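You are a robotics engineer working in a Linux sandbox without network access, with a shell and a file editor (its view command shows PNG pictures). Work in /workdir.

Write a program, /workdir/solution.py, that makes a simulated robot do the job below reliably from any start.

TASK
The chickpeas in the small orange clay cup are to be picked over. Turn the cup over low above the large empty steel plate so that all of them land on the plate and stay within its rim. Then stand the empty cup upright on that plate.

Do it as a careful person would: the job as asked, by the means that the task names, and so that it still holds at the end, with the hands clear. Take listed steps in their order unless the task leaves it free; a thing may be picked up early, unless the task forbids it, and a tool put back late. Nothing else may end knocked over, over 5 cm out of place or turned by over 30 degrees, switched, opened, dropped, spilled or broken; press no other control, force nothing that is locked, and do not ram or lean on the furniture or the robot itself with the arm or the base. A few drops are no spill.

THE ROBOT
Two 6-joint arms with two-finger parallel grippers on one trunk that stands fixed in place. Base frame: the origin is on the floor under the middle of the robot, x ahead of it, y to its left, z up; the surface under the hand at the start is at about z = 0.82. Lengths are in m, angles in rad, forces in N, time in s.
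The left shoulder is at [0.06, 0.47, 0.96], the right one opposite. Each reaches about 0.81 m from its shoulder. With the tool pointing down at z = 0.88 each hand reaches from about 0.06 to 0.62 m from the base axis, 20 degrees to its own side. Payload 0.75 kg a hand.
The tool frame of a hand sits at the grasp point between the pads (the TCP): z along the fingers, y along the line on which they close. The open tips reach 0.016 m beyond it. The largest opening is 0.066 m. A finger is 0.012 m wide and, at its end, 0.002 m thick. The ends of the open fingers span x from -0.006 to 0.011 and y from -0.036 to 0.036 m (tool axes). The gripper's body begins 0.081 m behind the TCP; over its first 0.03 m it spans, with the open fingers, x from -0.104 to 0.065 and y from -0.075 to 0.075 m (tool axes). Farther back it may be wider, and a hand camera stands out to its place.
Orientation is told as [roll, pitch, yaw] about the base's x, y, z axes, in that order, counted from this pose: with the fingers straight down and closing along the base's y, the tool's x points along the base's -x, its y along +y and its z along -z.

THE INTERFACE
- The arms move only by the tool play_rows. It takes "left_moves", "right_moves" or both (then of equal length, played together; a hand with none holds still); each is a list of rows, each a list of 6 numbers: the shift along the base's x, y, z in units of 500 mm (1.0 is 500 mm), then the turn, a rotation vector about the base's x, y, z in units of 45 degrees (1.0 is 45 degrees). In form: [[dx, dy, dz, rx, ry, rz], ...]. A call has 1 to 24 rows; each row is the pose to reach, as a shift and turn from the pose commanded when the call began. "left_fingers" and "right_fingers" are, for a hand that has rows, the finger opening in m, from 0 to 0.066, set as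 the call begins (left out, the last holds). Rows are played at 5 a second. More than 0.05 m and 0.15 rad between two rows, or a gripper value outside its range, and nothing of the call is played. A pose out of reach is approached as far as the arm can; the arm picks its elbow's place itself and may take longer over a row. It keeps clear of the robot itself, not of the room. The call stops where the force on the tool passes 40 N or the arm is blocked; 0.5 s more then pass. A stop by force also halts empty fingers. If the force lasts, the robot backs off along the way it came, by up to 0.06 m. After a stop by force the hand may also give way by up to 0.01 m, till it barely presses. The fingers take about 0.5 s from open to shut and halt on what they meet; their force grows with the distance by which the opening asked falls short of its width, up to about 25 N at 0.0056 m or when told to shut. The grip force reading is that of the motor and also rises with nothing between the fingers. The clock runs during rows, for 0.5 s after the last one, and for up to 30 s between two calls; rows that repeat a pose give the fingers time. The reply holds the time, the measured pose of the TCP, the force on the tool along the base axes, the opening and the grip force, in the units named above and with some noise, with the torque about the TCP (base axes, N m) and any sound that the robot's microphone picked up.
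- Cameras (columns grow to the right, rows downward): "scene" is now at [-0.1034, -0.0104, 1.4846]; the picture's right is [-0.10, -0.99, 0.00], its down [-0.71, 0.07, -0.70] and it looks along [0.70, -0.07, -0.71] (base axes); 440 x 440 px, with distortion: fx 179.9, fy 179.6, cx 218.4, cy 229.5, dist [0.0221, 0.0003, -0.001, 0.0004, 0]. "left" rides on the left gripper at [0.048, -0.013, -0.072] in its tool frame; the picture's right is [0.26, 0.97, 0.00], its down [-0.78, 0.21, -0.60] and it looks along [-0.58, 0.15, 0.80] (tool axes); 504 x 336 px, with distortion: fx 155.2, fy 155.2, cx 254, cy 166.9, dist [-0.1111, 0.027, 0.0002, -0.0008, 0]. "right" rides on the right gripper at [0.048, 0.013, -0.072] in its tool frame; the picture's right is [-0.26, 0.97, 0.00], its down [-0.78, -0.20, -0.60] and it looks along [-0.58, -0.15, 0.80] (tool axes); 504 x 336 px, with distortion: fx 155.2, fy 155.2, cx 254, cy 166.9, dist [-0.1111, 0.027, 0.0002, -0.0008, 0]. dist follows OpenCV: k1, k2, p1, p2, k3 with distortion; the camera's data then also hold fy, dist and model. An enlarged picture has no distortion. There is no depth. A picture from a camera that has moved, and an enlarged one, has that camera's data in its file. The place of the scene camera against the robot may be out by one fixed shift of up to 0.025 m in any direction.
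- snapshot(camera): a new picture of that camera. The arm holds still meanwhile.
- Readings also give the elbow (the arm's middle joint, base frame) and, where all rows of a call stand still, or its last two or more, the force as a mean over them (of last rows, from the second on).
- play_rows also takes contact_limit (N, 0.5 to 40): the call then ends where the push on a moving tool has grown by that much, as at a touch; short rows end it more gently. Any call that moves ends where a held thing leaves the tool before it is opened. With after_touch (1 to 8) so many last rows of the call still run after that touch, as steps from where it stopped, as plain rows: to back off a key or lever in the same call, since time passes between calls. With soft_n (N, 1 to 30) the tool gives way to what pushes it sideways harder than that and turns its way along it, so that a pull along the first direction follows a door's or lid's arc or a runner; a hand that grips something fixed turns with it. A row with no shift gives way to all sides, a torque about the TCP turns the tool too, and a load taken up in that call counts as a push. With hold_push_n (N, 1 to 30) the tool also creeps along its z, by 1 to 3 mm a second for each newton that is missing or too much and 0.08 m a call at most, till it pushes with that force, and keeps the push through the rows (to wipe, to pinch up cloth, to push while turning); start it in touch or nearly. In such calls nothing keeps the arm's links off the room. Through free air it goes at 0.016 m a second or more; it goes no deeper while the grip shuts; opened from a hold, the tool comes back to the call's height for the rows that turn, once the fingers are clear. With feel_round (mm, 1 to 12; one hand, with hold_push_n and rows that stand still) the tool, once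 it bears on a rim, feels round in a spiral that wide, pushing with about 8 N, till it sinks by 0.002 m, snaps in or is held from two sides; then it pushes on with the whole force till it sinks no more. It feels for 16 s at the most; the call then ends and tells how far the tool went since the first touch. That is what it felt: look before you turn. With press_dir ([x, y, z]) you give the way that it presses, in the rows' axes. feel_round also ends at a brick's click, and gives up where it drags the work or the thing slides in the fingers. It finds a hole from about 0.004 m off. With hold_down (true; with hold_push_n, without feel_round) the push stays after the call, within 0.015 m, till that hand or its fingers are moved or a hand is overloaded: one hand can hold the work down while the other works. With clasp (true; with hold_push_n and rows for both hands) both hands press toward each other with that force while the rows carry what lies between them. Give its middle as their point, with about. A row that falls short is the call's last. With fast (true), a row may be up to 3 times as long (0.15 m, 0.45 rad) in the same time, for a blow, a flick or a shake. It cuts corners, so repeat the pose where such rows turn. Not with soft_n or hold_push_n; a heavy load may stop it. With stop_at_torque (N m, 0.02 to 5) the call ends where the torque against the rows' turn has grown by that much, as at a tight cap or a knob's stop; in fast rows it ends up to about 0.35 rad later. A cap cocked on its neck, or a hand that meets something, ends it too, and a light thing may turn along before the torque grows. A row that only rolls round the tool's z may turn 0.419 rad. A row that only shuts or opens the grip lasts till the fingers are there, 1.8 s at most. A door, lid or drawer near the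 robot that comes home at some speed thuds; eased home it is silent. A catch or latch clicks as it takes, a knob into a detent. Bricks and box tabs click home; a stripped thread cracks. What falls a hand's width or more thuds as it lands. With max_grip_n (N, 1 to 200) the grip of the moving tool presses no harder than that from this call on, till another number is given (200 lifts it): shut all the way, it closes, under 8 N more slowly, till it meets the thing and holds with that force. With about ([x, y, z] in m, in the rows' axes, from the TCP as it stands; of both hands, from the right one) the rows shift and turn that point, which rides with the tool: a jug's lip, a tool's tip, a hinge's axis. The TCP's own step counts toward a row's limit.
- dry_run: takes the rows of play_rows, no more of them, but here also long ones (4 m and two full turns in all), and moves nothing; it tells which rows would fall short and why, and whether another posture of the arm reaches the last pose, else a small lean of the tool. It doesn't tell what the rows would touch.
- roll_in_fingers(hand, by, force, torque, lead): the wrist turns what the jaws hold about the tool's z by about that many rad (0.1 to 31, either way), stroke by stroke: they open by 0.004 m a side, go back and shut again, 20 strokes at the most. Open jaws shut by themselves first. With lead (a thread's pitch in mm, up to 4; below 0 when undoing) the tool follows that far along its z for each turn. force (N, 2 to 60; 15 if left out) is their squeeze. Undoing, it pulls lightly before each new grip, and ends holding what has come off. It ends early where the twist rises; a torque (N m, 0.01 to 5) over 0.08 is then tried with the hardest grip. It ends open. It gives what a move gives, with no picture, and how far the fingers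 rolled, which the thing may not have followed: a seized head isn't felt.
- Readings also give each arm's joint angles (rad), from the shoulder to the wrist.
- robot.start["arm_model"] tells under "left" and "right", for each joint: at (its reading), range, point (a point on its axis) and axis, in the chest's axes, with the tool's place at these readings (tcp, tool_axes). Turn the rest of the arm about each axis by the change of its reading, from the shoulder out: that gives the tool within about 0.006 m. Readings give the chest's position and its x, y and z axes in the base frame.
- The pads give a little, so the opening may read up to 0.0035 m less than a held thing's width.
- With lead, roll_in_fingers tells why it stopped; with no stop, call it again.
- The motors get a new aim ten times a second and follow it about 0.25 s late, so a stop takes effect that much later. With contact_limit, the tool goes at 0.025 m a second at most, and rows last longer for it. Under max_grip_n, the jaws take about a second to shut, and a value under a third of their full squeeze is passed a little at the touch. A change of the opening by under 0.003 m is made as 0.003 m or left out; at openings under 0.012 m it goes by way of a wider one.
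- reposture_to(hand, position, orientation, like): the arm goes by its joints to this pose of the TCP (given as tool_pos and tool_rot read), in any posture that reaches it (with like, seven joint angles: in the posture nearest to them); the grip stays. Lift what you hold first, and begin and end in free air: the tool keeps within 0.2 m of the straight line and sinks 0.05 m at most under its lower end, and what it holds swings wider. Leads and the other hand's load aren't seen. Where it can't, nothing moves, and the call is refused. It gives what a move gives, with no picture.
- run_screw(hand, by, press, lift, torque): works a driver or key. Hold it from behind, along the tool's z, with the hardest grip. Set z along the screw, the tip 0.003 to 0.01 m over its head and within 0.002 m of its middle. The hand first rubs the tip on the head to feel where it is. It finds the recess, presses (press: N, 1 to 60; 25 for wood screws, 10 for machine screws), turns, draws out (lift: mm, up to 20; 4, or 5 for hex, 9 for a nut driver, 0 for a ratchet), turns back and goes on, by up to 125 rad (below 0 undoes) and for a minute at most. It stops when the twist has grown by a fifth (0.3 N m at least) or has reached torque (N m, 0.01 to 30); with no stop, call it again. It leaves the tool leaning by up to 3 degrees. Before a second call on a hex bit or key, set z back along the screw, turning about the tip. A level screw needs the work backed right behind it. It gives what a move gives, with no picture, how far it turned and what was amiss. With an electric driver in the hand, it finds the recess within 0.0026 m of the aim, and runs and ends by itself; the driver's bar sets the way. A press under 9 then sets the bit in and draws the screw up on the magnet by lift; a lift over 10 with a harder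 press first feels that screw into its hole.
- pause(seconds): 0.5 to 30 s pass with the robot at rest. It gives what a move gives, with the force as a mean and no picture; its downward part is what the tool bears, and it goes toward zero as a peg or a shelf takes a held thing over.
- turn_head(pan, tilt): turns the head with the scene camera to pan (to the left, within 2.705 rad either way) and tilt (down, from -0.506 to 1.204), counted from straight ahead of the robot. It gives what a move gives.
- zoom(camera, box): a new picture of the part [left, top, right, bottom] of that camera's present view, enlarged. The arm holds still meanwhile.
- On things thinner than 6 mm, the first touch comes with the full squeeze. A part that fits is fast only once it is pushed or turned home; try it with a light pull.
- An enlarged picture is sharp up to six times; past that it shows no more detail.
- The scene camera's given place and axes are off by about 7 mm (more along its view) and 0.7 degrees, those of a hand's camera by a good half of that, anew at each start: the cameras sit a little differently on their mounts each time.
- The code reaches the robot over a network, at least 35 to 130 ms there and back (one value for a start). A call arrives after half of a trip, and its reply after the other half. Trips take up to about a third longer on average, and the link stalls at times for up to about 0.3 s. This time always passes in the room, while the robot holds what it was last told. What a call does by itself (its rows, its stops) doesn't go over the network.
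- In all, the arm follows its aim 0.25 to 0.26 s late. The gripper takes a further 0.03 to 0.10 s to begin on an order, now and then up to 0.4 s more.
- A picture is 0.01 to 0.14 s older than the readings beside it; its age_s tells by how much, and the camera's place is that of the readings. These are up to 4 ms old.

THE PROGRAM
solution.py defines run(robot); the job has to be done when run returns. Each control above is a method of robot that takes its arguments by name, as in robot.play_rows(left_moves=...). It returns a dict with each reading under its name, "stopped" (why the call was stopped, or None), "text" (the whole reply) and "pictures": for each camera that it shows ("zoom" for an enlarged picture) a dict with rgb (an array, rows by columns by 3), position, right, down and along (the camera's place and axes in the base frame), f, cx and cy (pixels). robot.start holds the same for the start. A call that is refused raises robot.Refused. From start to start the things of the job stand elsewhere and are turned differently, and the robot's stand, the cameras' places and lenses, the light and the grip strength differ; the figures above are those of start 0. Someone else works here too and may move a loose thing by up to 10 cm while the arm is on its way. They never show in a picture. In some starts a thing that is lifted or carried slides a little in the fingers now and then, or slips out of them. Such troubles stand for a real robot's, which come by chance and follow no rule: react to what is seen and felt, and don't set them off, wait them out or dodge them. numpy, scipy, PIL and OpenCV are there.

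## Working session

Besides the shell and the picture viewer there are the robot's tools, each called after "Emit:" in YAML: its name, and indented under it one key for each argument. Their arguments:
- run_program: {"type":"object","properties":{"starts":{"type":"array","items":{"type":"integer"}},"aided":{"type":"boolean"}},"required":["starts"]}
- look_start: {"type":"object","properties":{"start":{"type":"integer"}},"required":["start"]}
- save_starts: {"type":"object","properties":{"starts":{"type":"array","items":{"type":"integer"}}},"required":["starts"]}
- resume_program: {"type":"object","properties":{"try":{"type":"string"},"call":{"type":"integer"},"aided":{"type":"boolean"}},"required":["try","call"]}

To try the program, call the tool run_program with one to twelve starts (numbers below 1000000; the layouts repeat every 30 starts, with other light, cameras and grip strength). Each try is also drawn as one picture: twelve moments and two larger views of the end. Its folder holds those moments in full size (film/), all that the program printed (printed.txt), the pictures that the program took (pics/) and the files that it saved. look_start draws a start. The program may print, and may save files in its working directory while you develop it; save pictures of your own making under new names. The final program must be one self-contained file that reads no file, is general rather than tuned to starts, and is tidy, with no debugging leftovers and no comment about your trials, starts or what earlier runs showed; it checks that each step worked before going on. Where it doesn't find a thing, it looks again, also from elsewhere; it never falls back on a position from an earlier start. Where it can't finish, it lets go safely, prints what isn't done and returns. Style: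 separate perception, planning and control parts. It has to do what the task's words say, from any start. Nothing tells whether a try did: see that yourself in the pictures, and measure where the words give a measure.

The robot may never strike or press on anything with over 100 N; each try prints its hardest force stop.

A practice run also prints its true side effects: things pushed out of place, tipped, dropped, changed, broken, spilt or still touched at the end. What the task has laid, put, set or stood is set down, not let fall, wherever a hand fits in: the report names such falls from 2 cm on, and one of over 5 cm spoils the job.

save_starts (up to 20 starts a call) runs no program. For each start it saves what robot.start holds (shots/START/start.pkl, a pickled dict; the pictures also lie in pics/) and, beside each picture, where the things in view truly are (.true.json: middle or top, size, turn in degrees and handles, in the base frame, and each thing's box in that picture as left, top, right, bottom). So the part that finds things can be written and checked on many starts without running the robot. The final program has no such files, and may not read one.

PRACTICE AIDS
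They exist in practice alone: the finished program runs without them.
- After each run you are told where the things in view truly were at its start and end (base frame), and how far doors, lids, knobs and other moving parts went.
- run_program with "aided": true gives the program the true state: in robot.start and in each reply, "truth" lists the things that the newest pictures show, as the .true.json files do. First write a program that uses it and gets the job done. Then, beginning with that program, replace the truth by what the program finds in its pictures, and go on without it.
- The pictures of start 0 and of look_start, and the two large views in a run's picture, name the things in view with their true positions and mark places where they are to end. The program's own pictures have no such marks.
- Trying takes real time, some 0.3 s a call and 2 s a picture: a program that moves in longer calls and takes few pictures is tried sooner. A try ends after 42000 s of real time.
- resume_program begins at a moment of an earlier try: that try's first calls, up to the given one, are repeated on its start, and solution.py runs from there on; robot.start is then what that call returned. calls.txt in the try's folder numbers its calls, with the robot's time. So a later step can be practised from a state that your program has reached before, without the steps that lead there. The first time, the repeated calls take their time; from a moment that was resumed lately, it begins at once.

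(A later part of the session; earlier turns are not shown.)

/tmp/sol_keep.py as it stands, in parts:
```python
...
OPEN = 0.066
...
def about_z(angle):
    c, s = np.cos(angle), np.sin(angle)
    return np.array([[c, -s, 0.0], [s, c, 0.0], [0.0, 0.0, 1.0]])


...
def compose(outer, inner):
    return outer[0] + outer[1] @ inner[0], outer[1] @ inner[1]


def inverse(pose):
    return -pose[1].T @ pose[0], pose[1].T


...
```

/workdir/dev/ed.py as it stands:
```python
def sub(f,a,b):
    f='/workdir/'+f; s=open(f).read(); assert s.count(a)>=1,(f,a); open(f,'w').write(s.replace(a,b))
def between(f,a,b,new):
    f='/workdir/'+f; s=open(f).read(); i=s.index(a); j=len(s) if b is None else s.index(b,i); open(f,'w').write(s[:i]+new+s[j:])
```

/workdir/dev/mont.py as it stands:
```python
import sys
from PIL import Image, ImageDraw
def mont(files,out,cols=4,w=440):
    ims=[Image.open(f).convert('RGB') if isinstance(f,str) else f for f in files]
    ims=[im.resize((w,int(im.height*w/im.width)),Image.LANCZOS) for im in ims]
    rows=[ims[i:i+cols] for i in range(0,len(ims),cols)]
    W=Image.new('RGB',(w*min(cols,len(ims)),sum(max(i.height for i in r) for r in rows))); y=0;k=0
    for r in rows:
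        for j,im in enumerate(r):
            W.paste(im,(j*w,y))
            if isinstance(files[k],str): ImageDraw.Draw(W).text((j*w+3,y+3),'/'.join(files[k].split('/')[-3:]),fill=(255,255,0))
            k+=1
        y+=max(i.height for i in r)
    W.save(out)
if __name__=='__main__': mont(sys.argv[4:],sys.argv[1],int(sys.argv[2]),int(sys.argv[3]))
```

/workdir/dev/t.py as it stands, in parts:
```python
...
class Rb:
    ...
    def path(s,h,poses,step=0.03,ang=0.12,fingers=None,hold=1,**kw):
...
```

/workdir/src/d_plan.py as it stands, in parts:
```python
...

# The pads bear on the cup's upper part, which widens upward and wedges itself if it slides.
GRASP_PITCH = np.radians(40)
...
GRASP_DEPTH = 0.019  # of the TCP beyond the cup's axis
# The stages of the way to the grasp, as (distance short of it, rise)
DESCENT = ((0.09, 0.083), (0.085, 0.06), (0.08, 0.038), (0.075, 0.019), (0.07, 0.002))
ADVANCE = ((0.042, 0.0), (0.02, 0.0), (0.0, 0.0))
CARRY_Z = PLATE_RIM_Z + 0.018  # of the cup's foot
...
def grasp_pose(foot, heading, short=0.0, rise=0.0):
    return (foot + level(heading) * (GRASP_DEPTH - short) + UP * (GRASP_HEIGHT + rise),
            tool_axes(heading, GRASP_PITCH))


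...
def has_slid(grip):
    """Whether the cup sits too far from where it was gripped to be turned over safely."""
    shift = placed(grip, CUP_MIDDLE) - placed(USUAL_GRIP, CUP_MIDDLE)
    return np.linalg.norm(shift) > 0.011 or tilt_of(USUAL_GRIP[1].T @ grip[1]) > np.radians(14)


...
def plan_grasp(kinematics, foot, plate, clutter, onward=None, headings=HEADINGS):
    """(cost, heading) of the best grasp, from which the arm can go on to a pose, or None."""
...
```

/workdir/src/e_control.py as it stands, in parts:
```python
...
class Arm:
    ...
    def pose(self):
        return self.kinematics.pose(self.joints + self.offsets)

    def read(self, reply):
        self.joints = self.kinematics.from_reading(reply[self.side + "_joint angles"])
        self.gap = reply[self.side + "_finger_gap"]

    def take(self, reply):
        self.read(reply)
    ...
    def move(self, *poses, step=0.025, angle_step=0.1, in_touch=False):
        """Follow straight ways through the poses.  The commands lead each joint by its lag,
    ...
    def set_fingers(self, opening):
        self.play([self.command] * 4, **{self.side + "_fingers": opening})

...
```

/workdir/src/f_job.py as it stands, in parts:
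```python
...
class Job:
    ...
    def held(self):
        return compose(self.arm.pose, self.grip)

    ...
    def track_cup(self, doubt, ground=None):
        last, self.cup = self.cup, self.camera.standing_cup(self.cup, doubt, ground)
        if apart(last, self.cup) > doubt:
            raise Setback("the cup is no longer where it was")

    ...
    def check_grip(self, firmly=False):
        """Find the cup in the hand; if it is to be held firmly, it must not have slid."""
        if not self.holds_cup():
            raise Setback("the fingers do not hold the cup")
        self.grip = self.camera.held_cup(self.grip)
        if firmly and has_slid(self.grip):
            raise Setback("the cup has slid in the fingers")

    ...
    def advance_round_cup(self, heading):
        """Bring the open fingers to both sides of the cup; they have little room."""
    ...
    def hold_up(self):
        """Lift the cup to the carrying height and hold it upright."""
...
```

```bash
cd /workdir && cat src/f_job.py; cat dev/tail.py
```

```text
# ----------------------------------------------------------------------- the job

def needed(plan, lack):
    """What a plan holds after its cost."""
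    if plan is None:
        raise Setback(lack)
    return plan[1:]


class Job:
    ATTEMPTS = 10
    MOST_TURNS = 2

    def __init__(self, robot):
        self.troubles = (Setback, robot.Refused)
        self.scene = SceneCamera(robot)
        self.arms = [Arm(robot, side) for side in ("right", "left")]
        self.cameras = {arm: HandCamera(robot, arm) for arm in self.arms}
        self.arm = self.arms[0]  # the one at work
        self.plate = self.cup = None  # the middle of the rim, and where the foot last stood
        self.clutter = None
        self.grip = None  # the cup's pose in the tool's axes while it is held
        self.turns = 0
        self.poured = self.landed = self.stood = False

    @property
    def camera(self):
        return self.cameras[self.arm]

    @property
    def held(self):
        return compose(self.arm.pose, self.grip)

    def other(self, arm):
        return next(each for each in self.arms if each is not arm)

    def do(self):
        """Work from fresh looks until the job is done; gives what is left undone."""
        for _ in range(self.ATTEMPTS):
            try:
                self.free_hand()
                self.survey()
                if self.poured and self.stood:
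                    break
                self.attempt()
            except self.troubles as trouble:
                print("Setback:", trouble)
        else:
            self.give_up()
        steps = {"pouring all the chickpeas onto the plate": self.poured and self.landed,
                 "standing the empty cup on the plate": self.poured and self.stood}
        return [step for step, done in steps.items() if not done]

    def attempt(self):
        starts = {arm: plan_start(arm.kinematics, self.other(arm).kinematics, self.cup,
                                  self.plate, self.clutter) for arm in self.arms}
        onward, self.arm = needed(cheapest(plan and (*plan, arm) for arm, plan in starts.items()),
                                  "the arms cannot bring the cup to the plate")
        by_head, sighting = self.look_at_plate()
        self.cup = self.cup + self.tie_scene_to_hand(by_head, sighting)
        self.pick_up(onward)
        self.tie_scene_to_hand(by_head, sighting)
        route = plan_route(self.arm.kinematics, self.other(self.arm).kinematics, self.grip,
                           self.arm.pose, self.cup, self.plate, self.clutter)
        _, rest = needed(route, "the cup cannot be brought on to the plate")
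        if rest:
            self.carry(*rest, firmly=True)
            self.set_down(*rest)
            return
        if not self.poured:
            self.pour()
        self.stand_on_plate()
        self.look_inside()

    # Looking

    def survey(self):
        for arm in self.arms:
            arm.park()
        self.plate, self.cup = self.scene.survey()
        self.clutter = self.scene.clutter_round(self.cup, self.plate)
        self.stood = self.stood and apart(self.cup, self.plate) < PLATE_FLOOR_RADIUS

    def move_to_view(self, thing, choices):
        pose = plan_view(self.arm.kinematics, thing, choices)
        if pose is None:
            raise Setback(f"the {self.arm.side} hand cannot get a view")
        self.arm.move(pose, step=0.04)
        self.camera.check_mount()

    def look_at_plate(self):
        """Where the head's camera alone puts the plate, and the hand's sighting of it."""
        self.move_to_view(self.plate, PLATE_VIEWS)
        self.plate = self.scene.plate_now(self.plate)
        return self.plate - self.scene.shift, self.camera.sight_plate(self.plate)

    def tie_scene_to_hand(self, by_head, sighting):
        """Shift all that the head sees so that it agrees with the hand; gives that shift."""
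        shift = at_height(self.camera.pose_in(sighting)[0] - by_head - self.scene.shift, 0.0)
        self.scene.shift += shift
        self.clutter.shift += shift
        self.plate = self.plate + shift
        return shift

    def plate_has_moved(self):
        last, self.plate = self.plate, self.scene.plate_now(self.plate)
        return apart(last, self.plate) > 0.01

    def track_cup(self, doubt, ground=None):
        last, self.cup = self.cup, self.camera.standing_cup(self.cup, doubt, ground)
        if apart(last, self.cup) > doubt:
            raise Setback("the cup is no longer where it was")

    def holds_cup(self):
        return self.grip is not None and 0.02 < self.arm.gap < 0.064

    def leans_over(self, degrees):
        return tilt_of(self.held[1]) > np.radians(degrees)

    def check_grip(self, firmly=False):
        """Find the cup in the hand; if it is to be held firmly, it must not have slid."""
        if not self.holds_cup():
            raise Setback("the fingers do not hold the cup")
        self.grip = self.camera.held_cup(self.grip)
        if firmly and has_slid(self.grip):
            raise Setback("the cup has slid in the fingers")

    # Handling the cup

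    def pick_up(self, onward):
        arm = self.arm
        ground = PLATE_FLOOR_Z if apart(self.cup, self.plate) < PLATE_RADIUS else COUNTER_Z
        self.move_to_view(self.cup, CUP_VIEWS)
        self.cup = self.camera.standing_cup(self.cup, 0.03, ground)
        heading, = needed(plan_grasp(arm.kinematics, self.cup, self.plate, self.clutter, onward),
                          f"the cup is out of the {arm.side} arm's reach")
        self.descend_to_cup(heading, ground)
        self.advance_round_cup(heading)
        self.grip, self.stood = compose(inverse(arm.pose), (self.cup, about_z(heading))), False
        arm.set_fingers(0.0)
        self.check_grip(firmly=True)
        self.hold_up()
        self.check_grip(firmly=True)

    def descend_to_cup(self, heading, ground):
        """Come down in front of the cup, keeping it in sight."""
        self.arm.move(grasp_pose(self.cup, heading, *DESCENT[0]))
        if not self.camera.check_mount():
            raise Setback("the hand camera does not see the fingers")
        self.track_cup(0.025, ground)
        for stage in DESCENT[1:]:
            self.arm.move(grasp_pose(self.cup, heading, *stage), step=0.013)
            self.track_cup(0.012, ground)

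    def advance_round_cup(self, heading):
        """Bring the open fingers to both sides of the cup; they have little room."""
        for stage in ADVANCE:
            for _ in range(3):
                self.arm.move(grasp_pose(self.cup, heading, *stage), step=0.007)
                self.track_cup(0.012)
                off = self.arm.pose[0] - grasp_pose(self.cup, heading, *stage)[0]
                if (np.abs(off @ about_z(heading)) < (0.003, 0.002, 0.003)).all():
                    break

    def hold_up(self):
        """Lift the cup to the carrying height and hold it upright."""
        pose, held = self.arm.pose, self.held
        upright, = needed(plan_hold(self.arm.kinematics, self.grip, placed(held, CUP_MIDDLE),
                                    heading_of(pose)), "the cup cannot be held upright")
        rise = CARRY_Z - placed(held, CUP_CORNERS)[:, 2].min()
        if rise > 0.005 and apart(pose[0], upright[0]) > 0.02:
            self.arm.move(shifted(pose, UP * rise), step=0.012)
        self.arm.reach(upright, step=0.012, within=0.006)

    def carry(self, foot, heading, firmly=False):
        """Take the cup to above a place in short legs, and look at it after each."""
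        for _ in range(12):
            if self.held[0][2] < CARRY_Z - 0.009 or self.leans_over(12):
                self.hold_up()
            legs = straight(self.arm.pose, carrying_pose(self.grip, foot, heading), 0.1, 0.6)
            self.arm.move(legs[0], step=0.018)
            self.check_grip(firmly)
            if len(legs) == 1:
                return
        raise Setback("the cup does not get to its place")

    def bring_over_plate(self):
        """Carry the cup to where the turning begins; gives the turning's poses."""
        self.plate = self.scene.plate_now(self.plate)
        for _ in range(4):
            poses, = needed(plan_pour(self.arm.kinematics, self.plate, self.grip, self.arm.pose),
                            f"the plate is out of the {self.arm.side} arm's reach")
            self.carry(compose(poses[0], self.grip)[0], heading_of(poses[0]), firmly=True)
            if not self.plate_has_moved():
                return poses
        raise Setback("the plate does not stay in place")

    def pour(self):
        poses = self.bring_over_plate()
        self.arm.reach(*poses[:7])
        self.check_grip(firmly=True)
        if self.plate_has_moved():
            raise Setback("the plate is no longer under the cup")
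        self.arm.move(*poses[7:13], angle_step=0.07)
        self.arm.move(*poses[13:], angle_step=0.07)
        self.turns += 1
        self.poured = True
        self.check_grip()
        if not self.leans_over(115) and self.turns < self.MOST_TURNS:
            self.poured = False
            raise Setback("the cup has not turned over far enough")
        self.turn_back()

    def turn_back(self):
        self.arm.move(*righting_poses(self.grip, self.arm.pose, self.arm.kinematics.side))
        self.check_grip()

    def stand_on_plate(self):
        kinematics = self.arm.kinematics
        aside = plan_aside(kinematics, self.plate, self.clutter, self.grip, self.arm.pose)
        if aside:
            self.carry(*aside[1:])
        self.plate = self.scene.plate_now(self.plate)
        peas = self.scene.peas_on(self.plate)
        self.landed = len(peas) > 50
        foot, heading = needed(plan_stand(kinematics, self.plate, peas, self.grip, self.arm.pose),
                               "no free part of the plate is in reach")
        self.carry(foot, heading)
        if self.plate_has_moved():
            raise Setback("the plate is no longer under the cup")
        self.set_down(foot, heading)
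        self.stood = self.camera.sees_upright_cup(self.cup)

    def set_down(self, foot, heading):
        """From above a place: stand the cup there, let it go and draw back."""
        for _ in range(3):
            self.arm.reach(holding_pose(self.grip, foot + UP * 0.014, heading), step=0.01)
            self.check_grip()
            if not self.leans_over(5):
                break
        self.arm.lower_onto(holding_pose(self.grip, foot, heading))
        self.check_grip()
        if self.leans_over(12):
            raise Setback("the cup does not stand straight")
        self.release()

    def release(self):
        """Let go; the open fingers pass the cup only where it is narrow."""
        self.cup, grip = self.held[0], self.grip
        self.arm.set_fingers(OPEN)
        self.grip = None
        if has_slid(grip):
            self.arm.reach(grasp_pose(self.cup, heading_of(self.arm.pose)), step=0.007)
        self.arm.back_off()

    def look_inside(self):
        """Make sure that no chickpea has stayed in the standing cup."""
        poses, = needed(plan_look_inside(self.arm.kinematics, self.cup, self.arm.pose),
                        "the hand cannot look into the cup")
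        self.arm.move(*poses[:-1], angle_step=0.13)
        try:
            if self.camera.sees_peas_in_cup(self.cup):
                self.poured = self.turns >= self.MOST_TURNS
                self.landed = False
        finally:
            self.arm.move(poses[-1])

    # After a setback

    def free_hand(self):
        """Get the hand empty and clear, whatever it was doing."""
        arm = self.arm
        if self.holds_cup():
            self.put_down()
        self.grip = None
        if arm.gap < 0.064:
            arm.move(shifted(arm.pose, UP * 0.04))
            arm.set_fingers(OPEN)
        if arm.pose[0][2] < COUNTER_Z + 0.09:
            arm.back_off()

    def put_down(self):
        """Stand the held cup on the plate if it is empty, else at the nearest place."""
        arm = self.arm
        self.check_grip()
        if is_rolled(arm.pose):
            self.turn_back()
        if self.held[0][2] < PLATE_FLOOR_Z + 0.003 and not self.leans_over(12):
            return self.release()
        self.plate = self.scene.plate_now(self.plate)
        if self.poured and plan_pour(arm.kinematics, self.plate, USUAL_GRIP):
            return self.stand_on_plate()
        feet = resting_places(self.cup, self.plate, self.clutter)
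        if not self.turns:
            feet += list(at_height(self.plate, PLATE_FLOOR_Z) + circle(0.04, 0.0, 6))
        here = placed(self.held, CUP_MIDDLE)
        foot, heading = needed(plan_rest(arm.kinematics, self.grip, arm.pose, arm.kinematics, None,
                                         here, feet, self.plate, self.clutter),
                               "there is no place to put the cup down")
        if apart(foot, here) > 0.025:
            self.carry(foot, heading)
        self.set_down(foot, heading)

    def give_up(self):
        """Leave the cup standing, if need be where it last stood, and the hands clear."""
        def take_back():
            if self.holds_cup():
                heading = heading_of(self.arm.pose)
                self.turn_back()
                self.arm.move(carrying_pose(self.grip, self.cup, heading))
                self.arm.lower_onto(holding_pose(self.grip, self.cup, heading))
                self.release()

        for step in (self.free_hand, take_back, self.arm.park):
            try:
                if step != self.arm.park or not self.holds_cup():
                    step()
            except self.troubles as trouble:
                print("Setback:", trouble)


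def run(robot):
    undone = Job(robot).do()
    print("Not done: " + ", ".join(undone) + "." if undone else "Done.")


# ---- development logging
import pickle, traceback, functools, time
LOG=[]; LINES=[]
np.set_printoptions(suppress=True,linewidth=220,precision=1)
def say(*a): LINES.append(f'[{len(LOG)-1}] '+' '.join(str(x) for x in a))
class Spy:
    def __init__(s,r): s._r=r; s.start=r.start; s.Refused=r.Refused; LOG.append(('start',{},r.start))
    def __getattr__(s,n):
        def f(**k):
            r=getattr(s._r,n)(**k); LOG.append((n,k,r))
            if r.get('stopped') or r.get('sound') or 'sound' in r['text'].lower() or 'heard' in r['text'].lower(): say('   !!',n,r.get('stopped'),[l for l in r['text'].split('\n') if 'sound' in l.lower() or 'heard' in l.lower()])
            return r
        return f
def wrap(owner,name,post):
    g=globals(); orig=g.get(name) if owner is None else getattr(owner,name,None)
    if orig is None: return
    @functools.wraps(orig)
    def f(*a,**k):
        t=time.process_time(); r=orig(*a,**k); post(r,time.process_time()-t,*a,**k); return r
    if owner is None: g[name]=f
    else: setattr(owner,name,f)
def tnow(): return next((r['t'] for n,k,r in LOG[::-1] if 't' in r),0)
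def _mv(r,t,s,*poses,**k):
    e=(s.pose[0]-poses[-1][0])*1000; h=heading_of(s.pose)
    F=next(r for n,k,r in LOG[::-1] if 'left_tool_pos' in r)
    say(f'  move t={tnow()}',s.side,np.round(s.pose[0]*1000),'err(f,l,z)',np.array([e@level(h),e@level(h+np.pi/2),e[2]]),'ang',np.degrees(turn_between(poses[-1][1],s.pose[1])),'bend %.2f str %.3f'%(s.joints[4],s.kinematics.stretch(s.pose)),'gap',s.gap,'F',F[s.side+'_wrist_force'],'lag2',s.learnt_lag[:,1]*1000)
wrap(Arm,'move',_mv)
QUIET=[0]
def _fit(r,t,v,*a,**k):
    if QUIET[0]: QUIET.append(r); return
    say('    fit',None if r is None else ('%.2f'%r.support,np.round(r.pose[0]*1000,1),'tilt %.1f'%np.degrees(tilt_of(r.pose[1]))),'%.1fs'%t); FITS.append((len(LOG)-1,v.pose,r))
FITS=[]
wrap(None,'find_cup',_fit); wrap(None,'find_plate',_fit)
wrap(None,'find_mount',lambda r,t,v,n: say('  mount',r and (r[0]-n[0])*1000))
wrap(None,'fit_joint_offsets',lambda r,t,*a: say('  offsets',np.degrees(r[0]),'misfit %.2f'%(r[1]*1000)))
def _quiet(owner,name):
    g=globals(); orig=g[name] if owner is None else getattr(owner,name)
    def f(*a,**k):
        was=QUIET[0]; QUIET[0]=1
        try: return orig(*a,**k)
        finally: QUIET[0]=was
    if owner is None: g[name]=f
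    else: setattr(owner,name,f)
def _held(r,t,s,g):
    ax=r[1][:,2]; u=USUAL_GRIP[1]; mid=placed(r,CUP_MIDDLE)-placed(USUAL_GRIP,CUP_MIDDLE); fits=QUIET[1:]; del QUIET[1:]
    best=[f for f in fits if f and np.allclose(compose(g,f.pose)[0],r[0])][0]; FITS.append((len(LOG)-1,None,best))
    say('  HELD t=%s'%tnow(),'mid(f,l,up)',mid@u*1000,'pitch %.1f side %.1f'%(np.degrees(np.arctan2(-ax[2],-ax[0])),np.degrees(ax[1])),'gap',s.arm.gap,'sup',[f and round(f.support,2) for f in fits],'tilt %.0f'%np.degrees(tilt_of(s.arm.pose[1]@r[1])),'%.1fs'%t)
_quiet(HandCamera,'held_cup'); wrap(HandCamera,'held_cup',_held)
def _loud(name,text): wrap(None,name,lambda r,t,k,*a,**kw: QUIET[0] or say(' '+name,k.side,r and text(r,*a),'%.1fs'%t))
_quiet(None,'plan_rest'); _quiet(None,'plan_route'); _quiet(None,'plan_start')
_loud('plan_grasp',lambda r,*a: np.round(r[:2],2).tolist())
_loud('plan_pour',lambda r,p,*a: ('%.2f'%r[0],(r[1][0][0]-p)*1000,'%.2f'%heading_of(r[1][0])))
_loud('plan_start',lambda r,*a: ('%.2f'%r[0],r[1][0]*1000))
_loud('plan_route',lambda r,*a: ('%.2f'%r[0],r[1][0]*1000,r[2] and 'RELAY %.1f'%r[2][1]))
for _n in('plan_rest','plan_aside'): _loud(_n,lambda r,*a: ('%.2f'%r[0],r[1]*1000,'%.1f'%r[2]))
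_loud('plan_look_inside',lambda r,*a: '%.2f'%r[0])
wrap(None,'plan_stand',lambda r,t,k,p,peas,*a,**kw: say(' plan_stand',len(peas),r and ('%.2f'%r[0],(r[1]-p)*1000,'%.2f'%r[2],'room %.0f'%(apart(peas,r[1]).min(initial=1)*1000-18)),'%.1fs'%t))
def _step(name):
    orig=getattr(Job,name)
    def f(s,*a,**k): say('==',name,'t=%s'%tnow()); return orig(s,*a,**k)
    setattr(Job,name,f)
for _n,_f in list(vars(Job).items()):
    if callable(_f) and not _n.startswith('_') and _n not in('check_grip','leans_over','holds_cup','other','track_cup','move_to_view','tie_scene_to_hand'): _step(_n)
_init=Setback.__init__
def _sb(s,*a): say('SETBACK',*a); _init(s,*a)
Setback.__init__=_sb
_run=run
def run(robot):
    try: _run(Spy(robot))
    except Exception: say(traceback.format_exc()); print(traceback.format_exc()[-600:])
    finally:
        say('end t=%s'%tnow())
        open('trace.txt','w').write('\n'.join(LINES)+'\n')
        pickle.dump((LOG,[(i,p,f and (f.pose,f.edges.pixels,f.support)) for i,p,f in FITS]),open('log.pkl','wb'))
LAGS=[]
_play=Arm.play
def _pl(s,commands,**k):
    j0=s.joints; _play(s,commands,**k); LAGS.append((s.side,j0,s.joints,s.command,s.way.copy(),s.gap,len(LOG)-1))
Arm.play=_pl
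_run2=run
def run(robot):
    try: _run2(robot)
    finally: pickle.dump(LAGS,open('lags.pkl','wb'))
```

```bash
cd /workdir && cat dev/exp_lift.py dev/held.py dev/slips.py dev/gf.py dev/lk.py dev/var.sh dev/ed.py; ls runs | tail -20; ls runs/032_start34 runs/032_start34/film | head -40
```

```text
# ---- experiment: repeated lifts
LIFTS=[0]
def _attempt(self):
    if LIFTS[0]>=10: self.poured=self.stood=self.landed=True; self.survey=lambda: None; return
    arm=self.arm=min(self.arms,key=lambda a: (plan_grasp(a.kinematics,self.cup,self.plate,self.clutter) or [9])[0]+apart(a.kinematics.shoulder,self.cup)*3)
    by_head, sighting = self.look_at_plate()
    self.cup = self.cup + self.tie_scene_to_hand(by_head, sighting)
    LIFTS[0]+=1
    self.pick_up(None)
    home=self.cup.copy(); heading=heading_of(arm.pose)
    while True:
        arm.reach(holding_pose(self.grip, home + UP * 0.012, heading+0.13), step=0.01)
        arm.lower_onto(holding_pose(self.grip, home, heading+0.13))
        self.cup=self.held[0]; arm.set_fingers(OPEN); self.grip=None
        if LIFTS[0]>=10: return
        say('== pick_up')
        self.track_cup(0.015)
        for _ in range(3):
            arm.move(grasp_pose(self.cup,heading),step=0.007); self.track_cup(0.012)
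            if np.linalg.norm(arm.pose[0]-grasp_pose(self.cup,heading)[0])<0.003: break
        self.grip = compose(inverse(arm.pose), (self.cup, about_z(heading))); LIFTS[0]+=1
        arm.set_fingers(0.0); self.check_grip(True); self.hold_up(); self.check_grip(True)
Job.attempt=_attempt
import sys,glob,re
for run in sys.argv[1:]:
    for f in sorted(glob.glob(f'/workdir/runs/{run}_start*/trace.txt')):
        out=[]
        for l in open(f):
            if '== pick_up' in l: out.append('|')
            m=re.search(r'HELD.*\[(.*)\] pitch (\S+) side (\S+) gap (\S+)',l)
            if m:
                v=[float(x) for x in m[1].split()]; s='%.0f,%.0f/%.0f/%.0f'%(v[0]+0.,v[2]+0.,float(m[2]),float(m[4])*1000)
                cur=(v[0],v[2],float(m[2])/2,float(m[4])*1000)
                if out[-1]=='|' or max(abs(a-b) for a,b in zip(cur,last))>1.5: out.append(s); last=cur
        print(f.split('/')[-2],' '.join(out))
import sys,glob,re
for run in sys.argv[1:]:
    for f in sorted(glob.glob(f'/workdir/runs/{run}_start*/trace.txt')):
        L=open(f).read().split('\n'); print(f.split('/')[-2],L[-2],open(f.replace('trace','printed')).read().strip().split('\n')[-1][:60]); last=None
        for i,l in enumerate(L):
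            if 'HELD' in l: prev,last=last,l
            if 'SETBACK' in l or '!!' in l:
                print('   ',l[:110])
                if 'slid' in l:
                    for x in (prev,last): print('       ',re.sub(r'sup \[.*\]','',x or '')[:130])
import sys,glob,pickle
for run in sys.argv[1:]:
  for f in sorted(glob.glob(f'/workdir/runs/{run}_start*/log.pkl')):
    LOG,F=pickle.load(open(f,'rb')); out=[]
    for i,(n,k,r) in enumerate(LOG):
        if 'left_finger_gap' in r and i:
            for s in('left','right'):
                if r[s+'_finger_gap']<0.064: out.append('%.0f/%.1f'%(r[s+'_grasp_force'],r[s+'_finger_gap']*1000))
    print(f.split('/')[-2],' '.join(out))
"""lk.py RUN cols width start:idx,idx ... (negative = from last picture; 'all')  -> pics/a.png with fits"""
import sys,pickle,glob,cv2,numpy as np; sys.path.insert(0,'dev')
from mont import mont
from PIL import Image, ImageDraw
def get(run,s): return pickle.load(open(f'runs/{run}_start{s}/log.pkl','rb'))
def pics(LOG): return [i for i,(n,k,r) in enumerate(LOG) if r.get('pictures')]
def image(LOG,F,i,label='',gamma=1):
    p=list(LOG[i][2]['pictures'].values())[0]; im=np.ascontiguousarray((255*(p['rgb']/255)**gamma).astype(np.uint8))
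    for j,pose,f in F:
        if j==i and f:
            for u in f[1]: cv2.circle(im,tuple(np.round(u).astype(int)),1,(0,255,0),-1)
    im=Image.fromarray(im); ImageDraw.Draw(im).text((3,3),f'{label} {i}',fill=(255,255,0)); return im
if __name__=='__main__':
    import os; os.path.exists('pics/a.png') and os.remove('pics/a.png')
    run,cols,w=sys.argv[1],int(sys.argv[2]),int(sys.argv[3]); ims=[]
    for a in sys.argv[4:]:
        ss,idx=a.split(':')
        for s in ss.split(','):
            LOG,F=get(run,s); P=pics(LOG)
            for i in (P[1:] if idx=='all' else map(int,idx.split(','))): ims.append(image(LOG,F,P[i] if i<0 else next(j for j in P if j>=i),s))
    mont(ims,'pics/a.png',cols,w)
#!/bin/sh
# var.sh pitch height depth
cd /workdir; dev/build.sh dev
sed -i "s/^GRASP_PITCH = .*/GRASP_PITCH = np.radians($1)/; s/^GRASP_HEIGHT = .*/GRASP_HEIGHT = $2/; s/^GRASP_DEPTH = .*/GRASP_DEPTH = $3/" solution.py
def sub(f,a,b):
    f='/workdir/'+f; s=open(f).read(); assert s.count(a)>=1,(f,a); open(f,'w').write(s.replace(a,b))
def between(f,a,b,new):
    f='/workdir/'+f; s=open(f).read(); i=s.index(a); j=len(s) if b is None else s.index(b,i); open(f,'w').write(s[:i]+new+s[j:])
026_start43
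027_start12
028_start60
028_start62
028_start72
029_start72
030_start12
030_start18
030_start31
030_start34
030_start43
030_start72
031_start12
031_start31
031_start37
031_start43
031_start72
032_start32
032_start34
032_start38
runs/032_start34:
calls.txt
film
film.png
lags.pkl
log.pkl
pics
printed.txt
solution.py
trace.txt

runs/032_start34/film:
00_0s.png
01_23s.png
02_40s.png
03_64s.png
04_89s.png
05_109s.png
06_138s.png
07_165s.png
08_191s.png
09_205s.png
10_216s.png
11_228s.png
```

```bash
cd /workdir && cat dev/exp_slack.py; for s in 34 38; do echo == $s; cat runs/032_start$s/printed.txt | tail -15; grep -n "SETBACK\|!!" runs/032_start$s/trace.txt | head -20; done
```

```text
# ---- experiment: loosen the grip by hand at low height
VARS=[(.035,.019),(.029,.023),(.027,.017)]
RES=[]
def setvar(v):
    global GRASP_HEIGHT,GRASP_DEPTH,USUAL_GRIP
    GRASP_HEIGHT,GRASP_DEPTH=v; USUAL_GRIP=inverse(grasp_pose(np.zeros(3),0.0))
def _attempt(self):
    if len(RES)>=21: self.poured=self.stood=self.landed=True; self.survey=lambda: None; return
    arm=self.arm=min(self.arms,key=lambda a: (plan_grasp(a.kinematics,self.cup,self.plate,self.clutter) or [9])[0]+apart(a.kinematics.shoulder,self.cup)*3)
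    by_head, sighting = self.look_at_plate()
    self.cup = self.cup + self.tie_scene_to_hand(by_head, sighting)
    self.move_to_view(self.cup, CUP_VIEWS); self.cup = self.camera.standing_cup(self.cup, 0.03, COUNTER_Z)
    heading=plan_grasp(arm.kinematics,self.cup,self.plate,self.clutter)[1]
    self.descend_to_cup(heading,COUNTER_Z); self.advance_round_cup(heading); home=at_height(self.cup,COUNTER_Z)
    while len(RES)<21:
        v=VARS[len(RES)%3]; setvar(v); self.track_cup(0.02)
        for _ in range(3):
            arm.move(grasp_pose(self.cup,heading),step=0.007); self.track_cup(0.012)
            if np.linalg.norm(arm.pose[0]-grasp_pose(self.cup,heading)[0])<0.0025: break
        self.grip = compose(inverse(arm.pose), (self.cup, about_z(heading)))
        arm.set_fingers(0.0); g0=arm.gap
        arm.reach(holding_pose(self.grip,home+UP*0.029,heading),step=0.012,within=0.003); self.check_grip(); a=self.grip
        RES.append(v)
        arm.set_fingers(g0+0.0023); g1=arm.gap; arm.set_fingers(0.0); self.check_grip(); b=self.grip
        say('RES',v,'g %.1f %.1f %.1f'%(g0*1000,g1*1000,arm.gap*1000),'slide %.0f swing %.0f'%(-((placed(b,CUP_MIDDLE)-placed(a,CUP_MIDDLE))@a[1])[2]*1000,np.degrees(holding_pitch(b)-holding_pitch(a))))
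        for _ in range(3):
            arm.reach(holding_pose(self.grip, home + UP * 0.014, heading+0.1), step=0.01); self.check_grip()
            if not self.leans_over(5): break
        arm.lower_onto(holding_pose(self.grip, home, heading+0.1))
        self.cup=self.held[0]; arm.set_fingers(OPEN); self.grip=None
        arm.move(grasp_pose(self.cup,heading),step=0.007)
Job.attempt=_attempt; Job.ATTEMPTS=4
== 34
Setback: the fingers do not hold the cup
Setback: the large plate and an upright cup are not both to be seen
Setback: the large plate and an upright cup are not both to be seen
Setback: the large plate and an upright cup are not both to be seen
Not done: pouring all the chickpeas onto the plate, standing the empty cup on the plate.
166:[156] SETBACK the fingers do not hold the cup
183:[176] SETBACK the large plate and an upright cup are not both to be seen
200:[194] SETBACK the large plate and an upright cup are not both to be seen
216:[211] SETBACK the large plate and an upright cup are not both to be seen
== 38
Setback: the right arm stopped: stopped in row 3 (right hand): the held thing left the tool; the commanded pose is now the measured one
Setback: the right arm stopped: stopped in row 4 (right hand): the held thing left the tool; the commanded pose is now the measured one
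Setback: the large plate and an upright cup are not both to be seen
Setback: the large plate and an upright cup are not both to be seen
Not done: pouring all the chickpeas onto the plate, standing the empty cup on the plate.
65:[45]    !! play_rows stopped in row 3 (right hand): the held thing left the tool; the commanded pose is now the measured one []
66:[45] SETBACK the right arm stopped: stopped in row 3 (right hand): the held thing left the tool; the commanded pose is now the measured one
271:[246]    !! play_rows stopped in row 4 (right hand): the held thing left the tool; the commanded pose is now the measured one []
272:[246] SETBACK the right arm stopped: stopped in row 4 (right hand): the held thing left the tool; the commanded pose is now the measured one
289:[266] SETBACK the large plate and an upright cup are not both to be seen
304:[282] SETBACK the large plate and an upright cup are not both to be seen
```

```bash
cd /workdir && sed -n 150,170p runs/032_start34/trace.txt | cut -c1-220; echo; sed -n 258,276p runs/032_start38/trace.txt | cut -c1-220; python dev/lk.py 032 4 400 34:148,152,157,165 38:240,243,247,255
```

```text
[140]   HELD t=159.4 mid(f,l,up) [ -1.2   0.1 -31.1] pitch 38.7 side 0.6 gap 0.0592 sup [None, 0.83, 0.82, None, None, 0.83] tilt 1 1.1s
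[140] RES (0.035, 0.019) g 54.2 59.5 59.2 slide 32 swing -1
[141]   move t=161.8 right [ 444. -162.  900.] err(f,l,z) [-0.3 -1.  -0.9] ang [ 0.2  0.3 -0.7] bend 0.66 str 0.624 gap 0.0592 F [7.8, 12.6, -7.3] lag2 [ 0.5 -0.9]
[142]   HELD t=161.8 mid(f,l,up) [ -1.2   0.1 -31. ] pitch 38.6 side 0.5 gap 0.0592 sup [0.83, 0.83, 0.83, None, 0.54, 0.83] tilt 1 1.0s
[143]   move t=164.9 right [ 448. -160.  888.] err(f,l,z) [ 3.6 -0.2  8.6] ang [ 0.  -1.   0.3] bend 0.65 str 0.620 gap 0.059 F [-4.7, -4.3, 15.2] lag2 [ 0.5 -0.9]
[146]   move t=169.2 right [ 450. -162.  855.] err(f,l,z) [ 0.4 -0.4 -1.5] ang [-0.2 -0.1 -0.2] bend 0.72 str 0.643 gap 0.0659 F [-5.3, -11.5, 3.3] lag2 [6.1 4.8]
[147]     fit ('0.97', array([ 427.5, -163. ,  819.8]), 'tilt 0.7') 0.1s
[147]     fit ('0.97', array([ 427.5, -163. ,  819.8]), 'tilt 0.7') 0.1s
[148]   move t=170.6 right [ 452. -162.  851.] err(f,l,z) [2.  1.  2.1] ang [ 0.  -0.3  0.2] bend 0.70 str 0.643 gap 0.0659 F [0.6, 3.5, 5.4] lag2 [5.4 4. ]
[149]     fit ('0.97', array([ 427.7, -163. ,  819.5]), 'tilt 0.8') 0.1s
[149]     fit ('0.97', array([ 427.6, -163. ,  819.5]), 'tilt 0.8') 0.1s
[150]   move t=171.9 right [ 450. -163.  848.] err(f,l,z) [-0.5 -0.6 -0.1] ang [-0.   0.3 -0.1] bend 0.70 str 0.642 gap 0.0659 F [-0.8, -0.5, 3.5] lag2 [3.4 2. ]
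[151]     fit ('1.00', array([ 427.2, -162.4,  819.7]), 'tilt 0.7') 0.1s
[151]     fit ('1.00', array([ 427.2, -162.4,  819.7]), 'tilt 0.7') 0.2s
[153]   move t=175.9 right [ 448. -163.  879.] err(f,l,z) [0.5 0.5 1.1] ang [ 0.3 -0.2  0. ] bend 0.72 str 0.643 gap 0.0534 F [0.4, -2.0, -10.2] lag2 [1.6 2. ]
[154]   HELD t=175.9 mid(f,l,up) [  6.9   0.3 -22.4] pitch 87.9 side 0.1 gap 0.0534 sup [None, 0.58, None, 1.0, 1.0, None] tilt 48 1.3s
[156] SETBACK the fingers do not hold the cup
[156] == free_hand t=181.1
[157]   move t=182.3 right [ 449. -160.  923.] err(f,l,z) [-0.2  1.1  0.7] ang [ 0.3 -0.3  0.2] bend 0.75 str 0.655 gap 0.0 F [0.9, -0.3, -9.5] lag2 [0.6 1. ]
[158] == survey t=184.1
[162]     fit ('0.93', array([413.4,  76.3, 848.3]), 'tilt 0.0') 0.8s

[233] RES (0.029, 0.023) g 51.7 56.7 56.5 slide 32 swing -3
[234]   move t=266.9 right [ 351. -156.  893.] err(f,l,z) [ 1.4 -1.2 -0.3] ang [ 0.4  0.2 -0.9] bend 0.70 str 0.556 gap 0.0565 F [4.8, 12.2, -6.5] lag2 [-0.9  2.1]
[235]   HELD t=266.9 mid(f,l,up) [  0.2   0.5 -30.5] pitch 40.9 side 0.4 gap 0.0565 sup [0.96, 0.96, 0.69, 0.56, None, 0.96] tilt 0 1.1s
[236]   move t=270.0 right [ 353. -154.  881.] err(f,l,z) [3.5 0.9 8.4] ang [-0.5 -1.4  1. ] bend 0.70 str 0.549 gap 0.0565 F [0.6, 0.1, 13.2] lag2 [-0.9  2.1]
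[239]   move t=274.2 right [ 355. -159.  850.] err(f,l,z) [ 0.4 -1.1  0.5] ang [-0.5 -0.5  0.5] bend 0.76 str 0.564 gap 0.066 F [-3.9, -11.9, 4.2] lag2 [-1.3  1.7]
[240]     fit ('0.67', array([ 328. , -157. ,  821.6]), 'tilt 1.1') 0.2s
[240]     fit ('0.67', array([ 328. , -157. ,  821.6]), 'tilt 1.1') 0.2s
[241]   move t=275.9 right [ 345. -160.  849.] err(f,l,z) [-0.7 -2.7  0.3] ang [-0.2  0.1 -0.1] bend 0.77 str 0.558 gap 0.066 F [7.1, 10.2, -8.3] lag2 [-7.   1.7]
[242]     fit ('0.99', array([ 329.7, -158.5,  819.5]), 'tilt 0.3') 0.1s
[242]     fit ('0.99', array([ 329.7, -158.5,  819.5]), 'tilt 0.3') 0.1s
[243]   move t=277.2 right [ 347. -156.  847.] err(f,l,z) [0.2 2.2 0.8] ang [-0.1 -0.5  0.9] bend 0.77 str 0.559 gap 0.066 F [-5.5, -9.0, 5.2] lag2 [-7.   2.8]
[244]     fit ('0.86', array([ 330. , -158.2,  819.5]), 'tilt 0.7') 0.1s
[244]     fit ('0.86', array([ 330. , -158.2,  819.5]), 'tilt 0.7') 0.1s
[246]    !! play_rows stopped in row 4 (right hand): the held thing left the tool; the commanded pose is now the measured one []
[246] SETBACK the right arm stopped: stopped in row 4 (right hand): the held thing left the tool; the commanded pose is now the measured one
[246] == free_hand t=281.1
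[247]   move t=282.2 right [ 343. -155.  909.] err(f,l,z) [ -1.6  -2.2 -10.9] ang [-1.6  0.7  0.4] bend 0.83 str 0.578 gap 0.0 F [-1.4, -1.1, -9.4] lag2 [14.  23.9]
[248] == survey t=284.0
[252]     fit ('1.00', array([408.1, 123.7, 849.5]), 'tilt 0.0') 0.8s
```

View /workdir/pics/a.png

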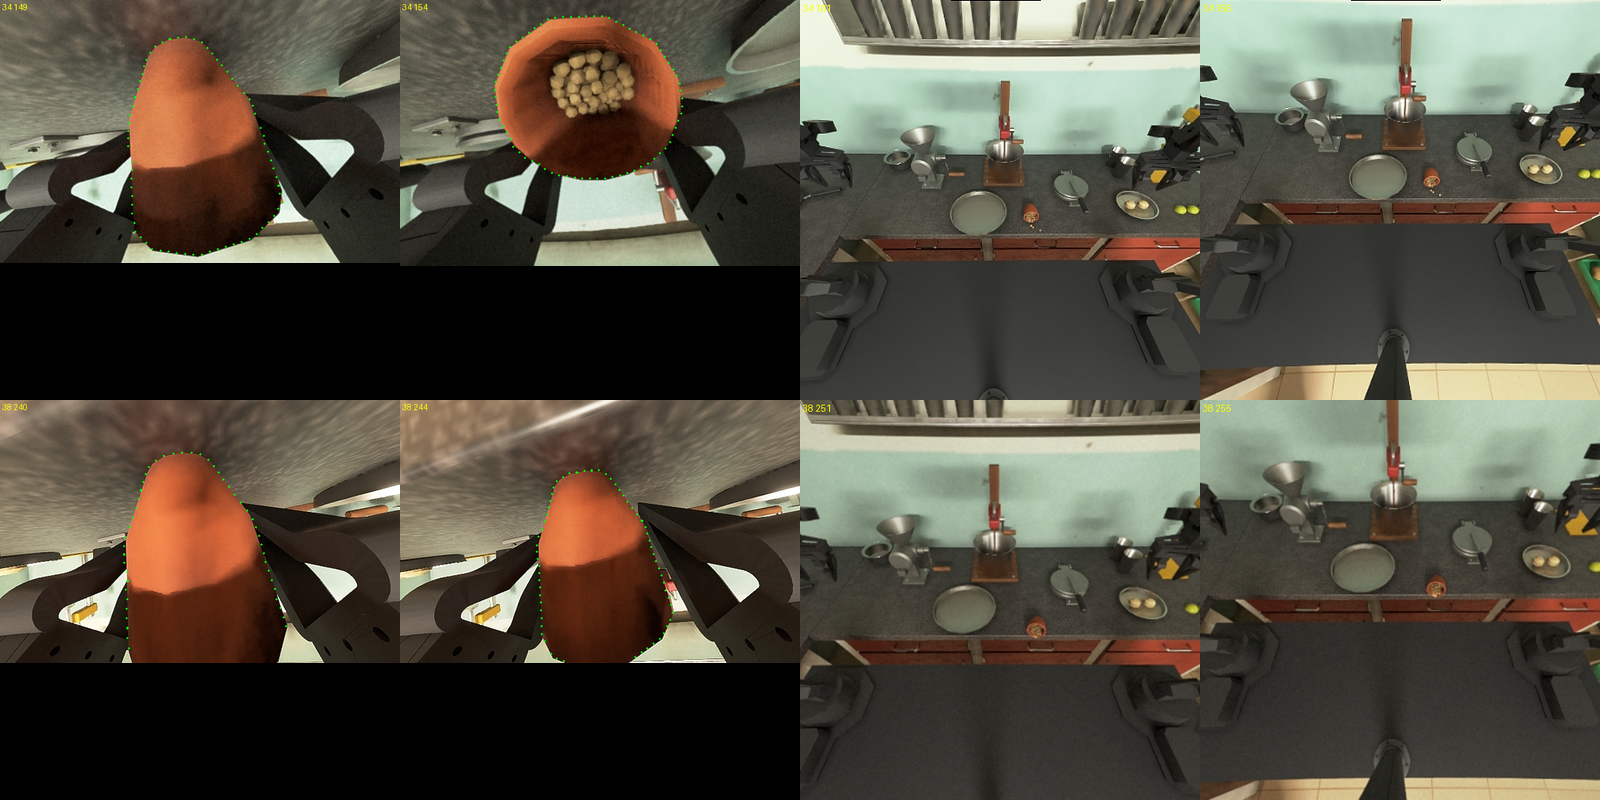

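```bash
cd /workdir
cat > /tmp/e.py <<'E'
import sys; sys.path.insert(0,'/workdir/dev')
from ed import *
between('src/d_plan.py','# The pads bear on','# The stages of the way','''# The pads bear on the cup above its centre of weight, where it still widens upward.
GRASP_PITCH = np.radians(40)
GRASP_HEIGHT = 0.031  # of the TCP over the cup's foot
GRASP_DEPTH = 0.017  # of the TCP beyond the cup's axis
# The cup is not quite round.  Across its flatter sides the pads bear off its axis, so it may swing.
FLAT_GAP = 0.0543  # fingers that shut further than this have met such sides
FLAT_TO_WIDE = np.pi / 8
''')
sub('src/d_plan.py','DESCENT = ((0.09, 0.083), (0.085, 0.06), (0.08, 0.038), (0.075, 0.019), (0.07, 0.002))','DESCENT = ((0.088, 0.087), (0.083, 0.064), (0.078, 0.042), (0.073, 0.022), (0.068, 0.004))')
sub('src/d_plan.py','ADVANCE = ((0.042, 0.0), (0.02, 0.0), (0.0, 0.0))','ADVANCE = ((0.04, 0.0), (0.02, 0.0), (0.0, 0.0))')
sub('src/e_control.py','''        self.gap = reply[self.side + "_finger_gap"]
''','''        self.gap = reply[self.side + "_finger_gap"]
        self.squeeze = reply[self.side + "_grasp_force"]
''')
between('src/f_job.py','        self.advance_round_cup(heading)\n','    def descend_to_cup','''        for stage in ADVANCE:
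            self.steer_round_cup(heading, stage)
        self.shut_on_cup(heading)
        if arm.gap < FLAT_GAP:
            self.grip_further_round(heading, onward)
        self.hold_up()
        self.check_grip(firmly=True)

''')
between('src/f_job.py','    def advance_round_cup','    def hold_up','''    def steer_round_cup(self, heading, stage=ADVANCE[-1]):
        """Bring the open fingers to both sides of the cup; they have little room."""
        for _ in range(3):
            self.arm.move(grasp_pose(self.cup, heading, *stage), step=0.007, angle_step=0.05)
            self.track_cup(0.012)
            off = self.arm.pose[0] - grasp_pose(self.cup, heading, *stage)[0]
            if (np.abs(off @ about_z(heading)) < (0.003, 0.002, 0.003)).all():
                return

    def shut_on_cup(self, heading):
        self.grip = compose(inverse(self.arm.pose), (self.cup, about_z(heading)))
        self.stood = False
        self.arm.set_fingers(0.0)
        self.check_grip(firmly=True)

    def let_go(self):
        self.cup = self.held[0]
        self.arm.set_fingers(OPEN)
        self.grip = None

    def grip_further_round(self, heading, onward):
        """Take the standing cup anew, where it is wider, if there is room for that."""
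        plan = plan_grasp(self.arm.kinematics, self.cup, self.plate, self.clutter, onward,
                          [heading - FLAT_TO_WIDE, heading + FLAT_TO_WIDE])
        if plan:
            self.let_go()
            for each in np.linspace(heading, plan[1], 4)[1:]:
                self.steer_round_cup(each)
            self.shut_on_cup(plan[1])

''')
sub('src/f_job.py','''        self.cup, grip = self.held[0], self.grip
        self.arm.set_fingers(OPEN)
        self.grip = None
        if has_slid(grip):
''','''        slid = has_slid(self.grip)
        self.let_go()
        if slid:
''')
E
python /tmp/e.py; dev/build.sh dev; cat dev/t10.py | head -40; ls shots | head -70 | tr '\n' ' '
```

```text
import sys; sys.path.insert(0,'dev')
from t8 import *
for s in range(20):
    cup,pl=things(s); st=pickle.load(open(f'shots/{s}/start.pkl','rb'))
    out=[];t=time.time()
    for h in('right','left'):
        k=Kinematics(st,h); p=plan_pour(k,pl,USUAL_GRIP); g=plan_grasp(k,cup,pl,NoC(),p and p[1][0])
        out.append(f"{h[0]} pour {p and (round(float(p[0]),2),round(float(bearing(p[1][0][1][:,2])),1))} grasp {g and np.round(g,2)}")
    print(s,cup[:2],pl[:2],' | '.join(out),round(time.time()-t,1))
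0 1 10 11 12 13 14 15 16 17 18 19 2 3 4 5 6 7 8 9 
```

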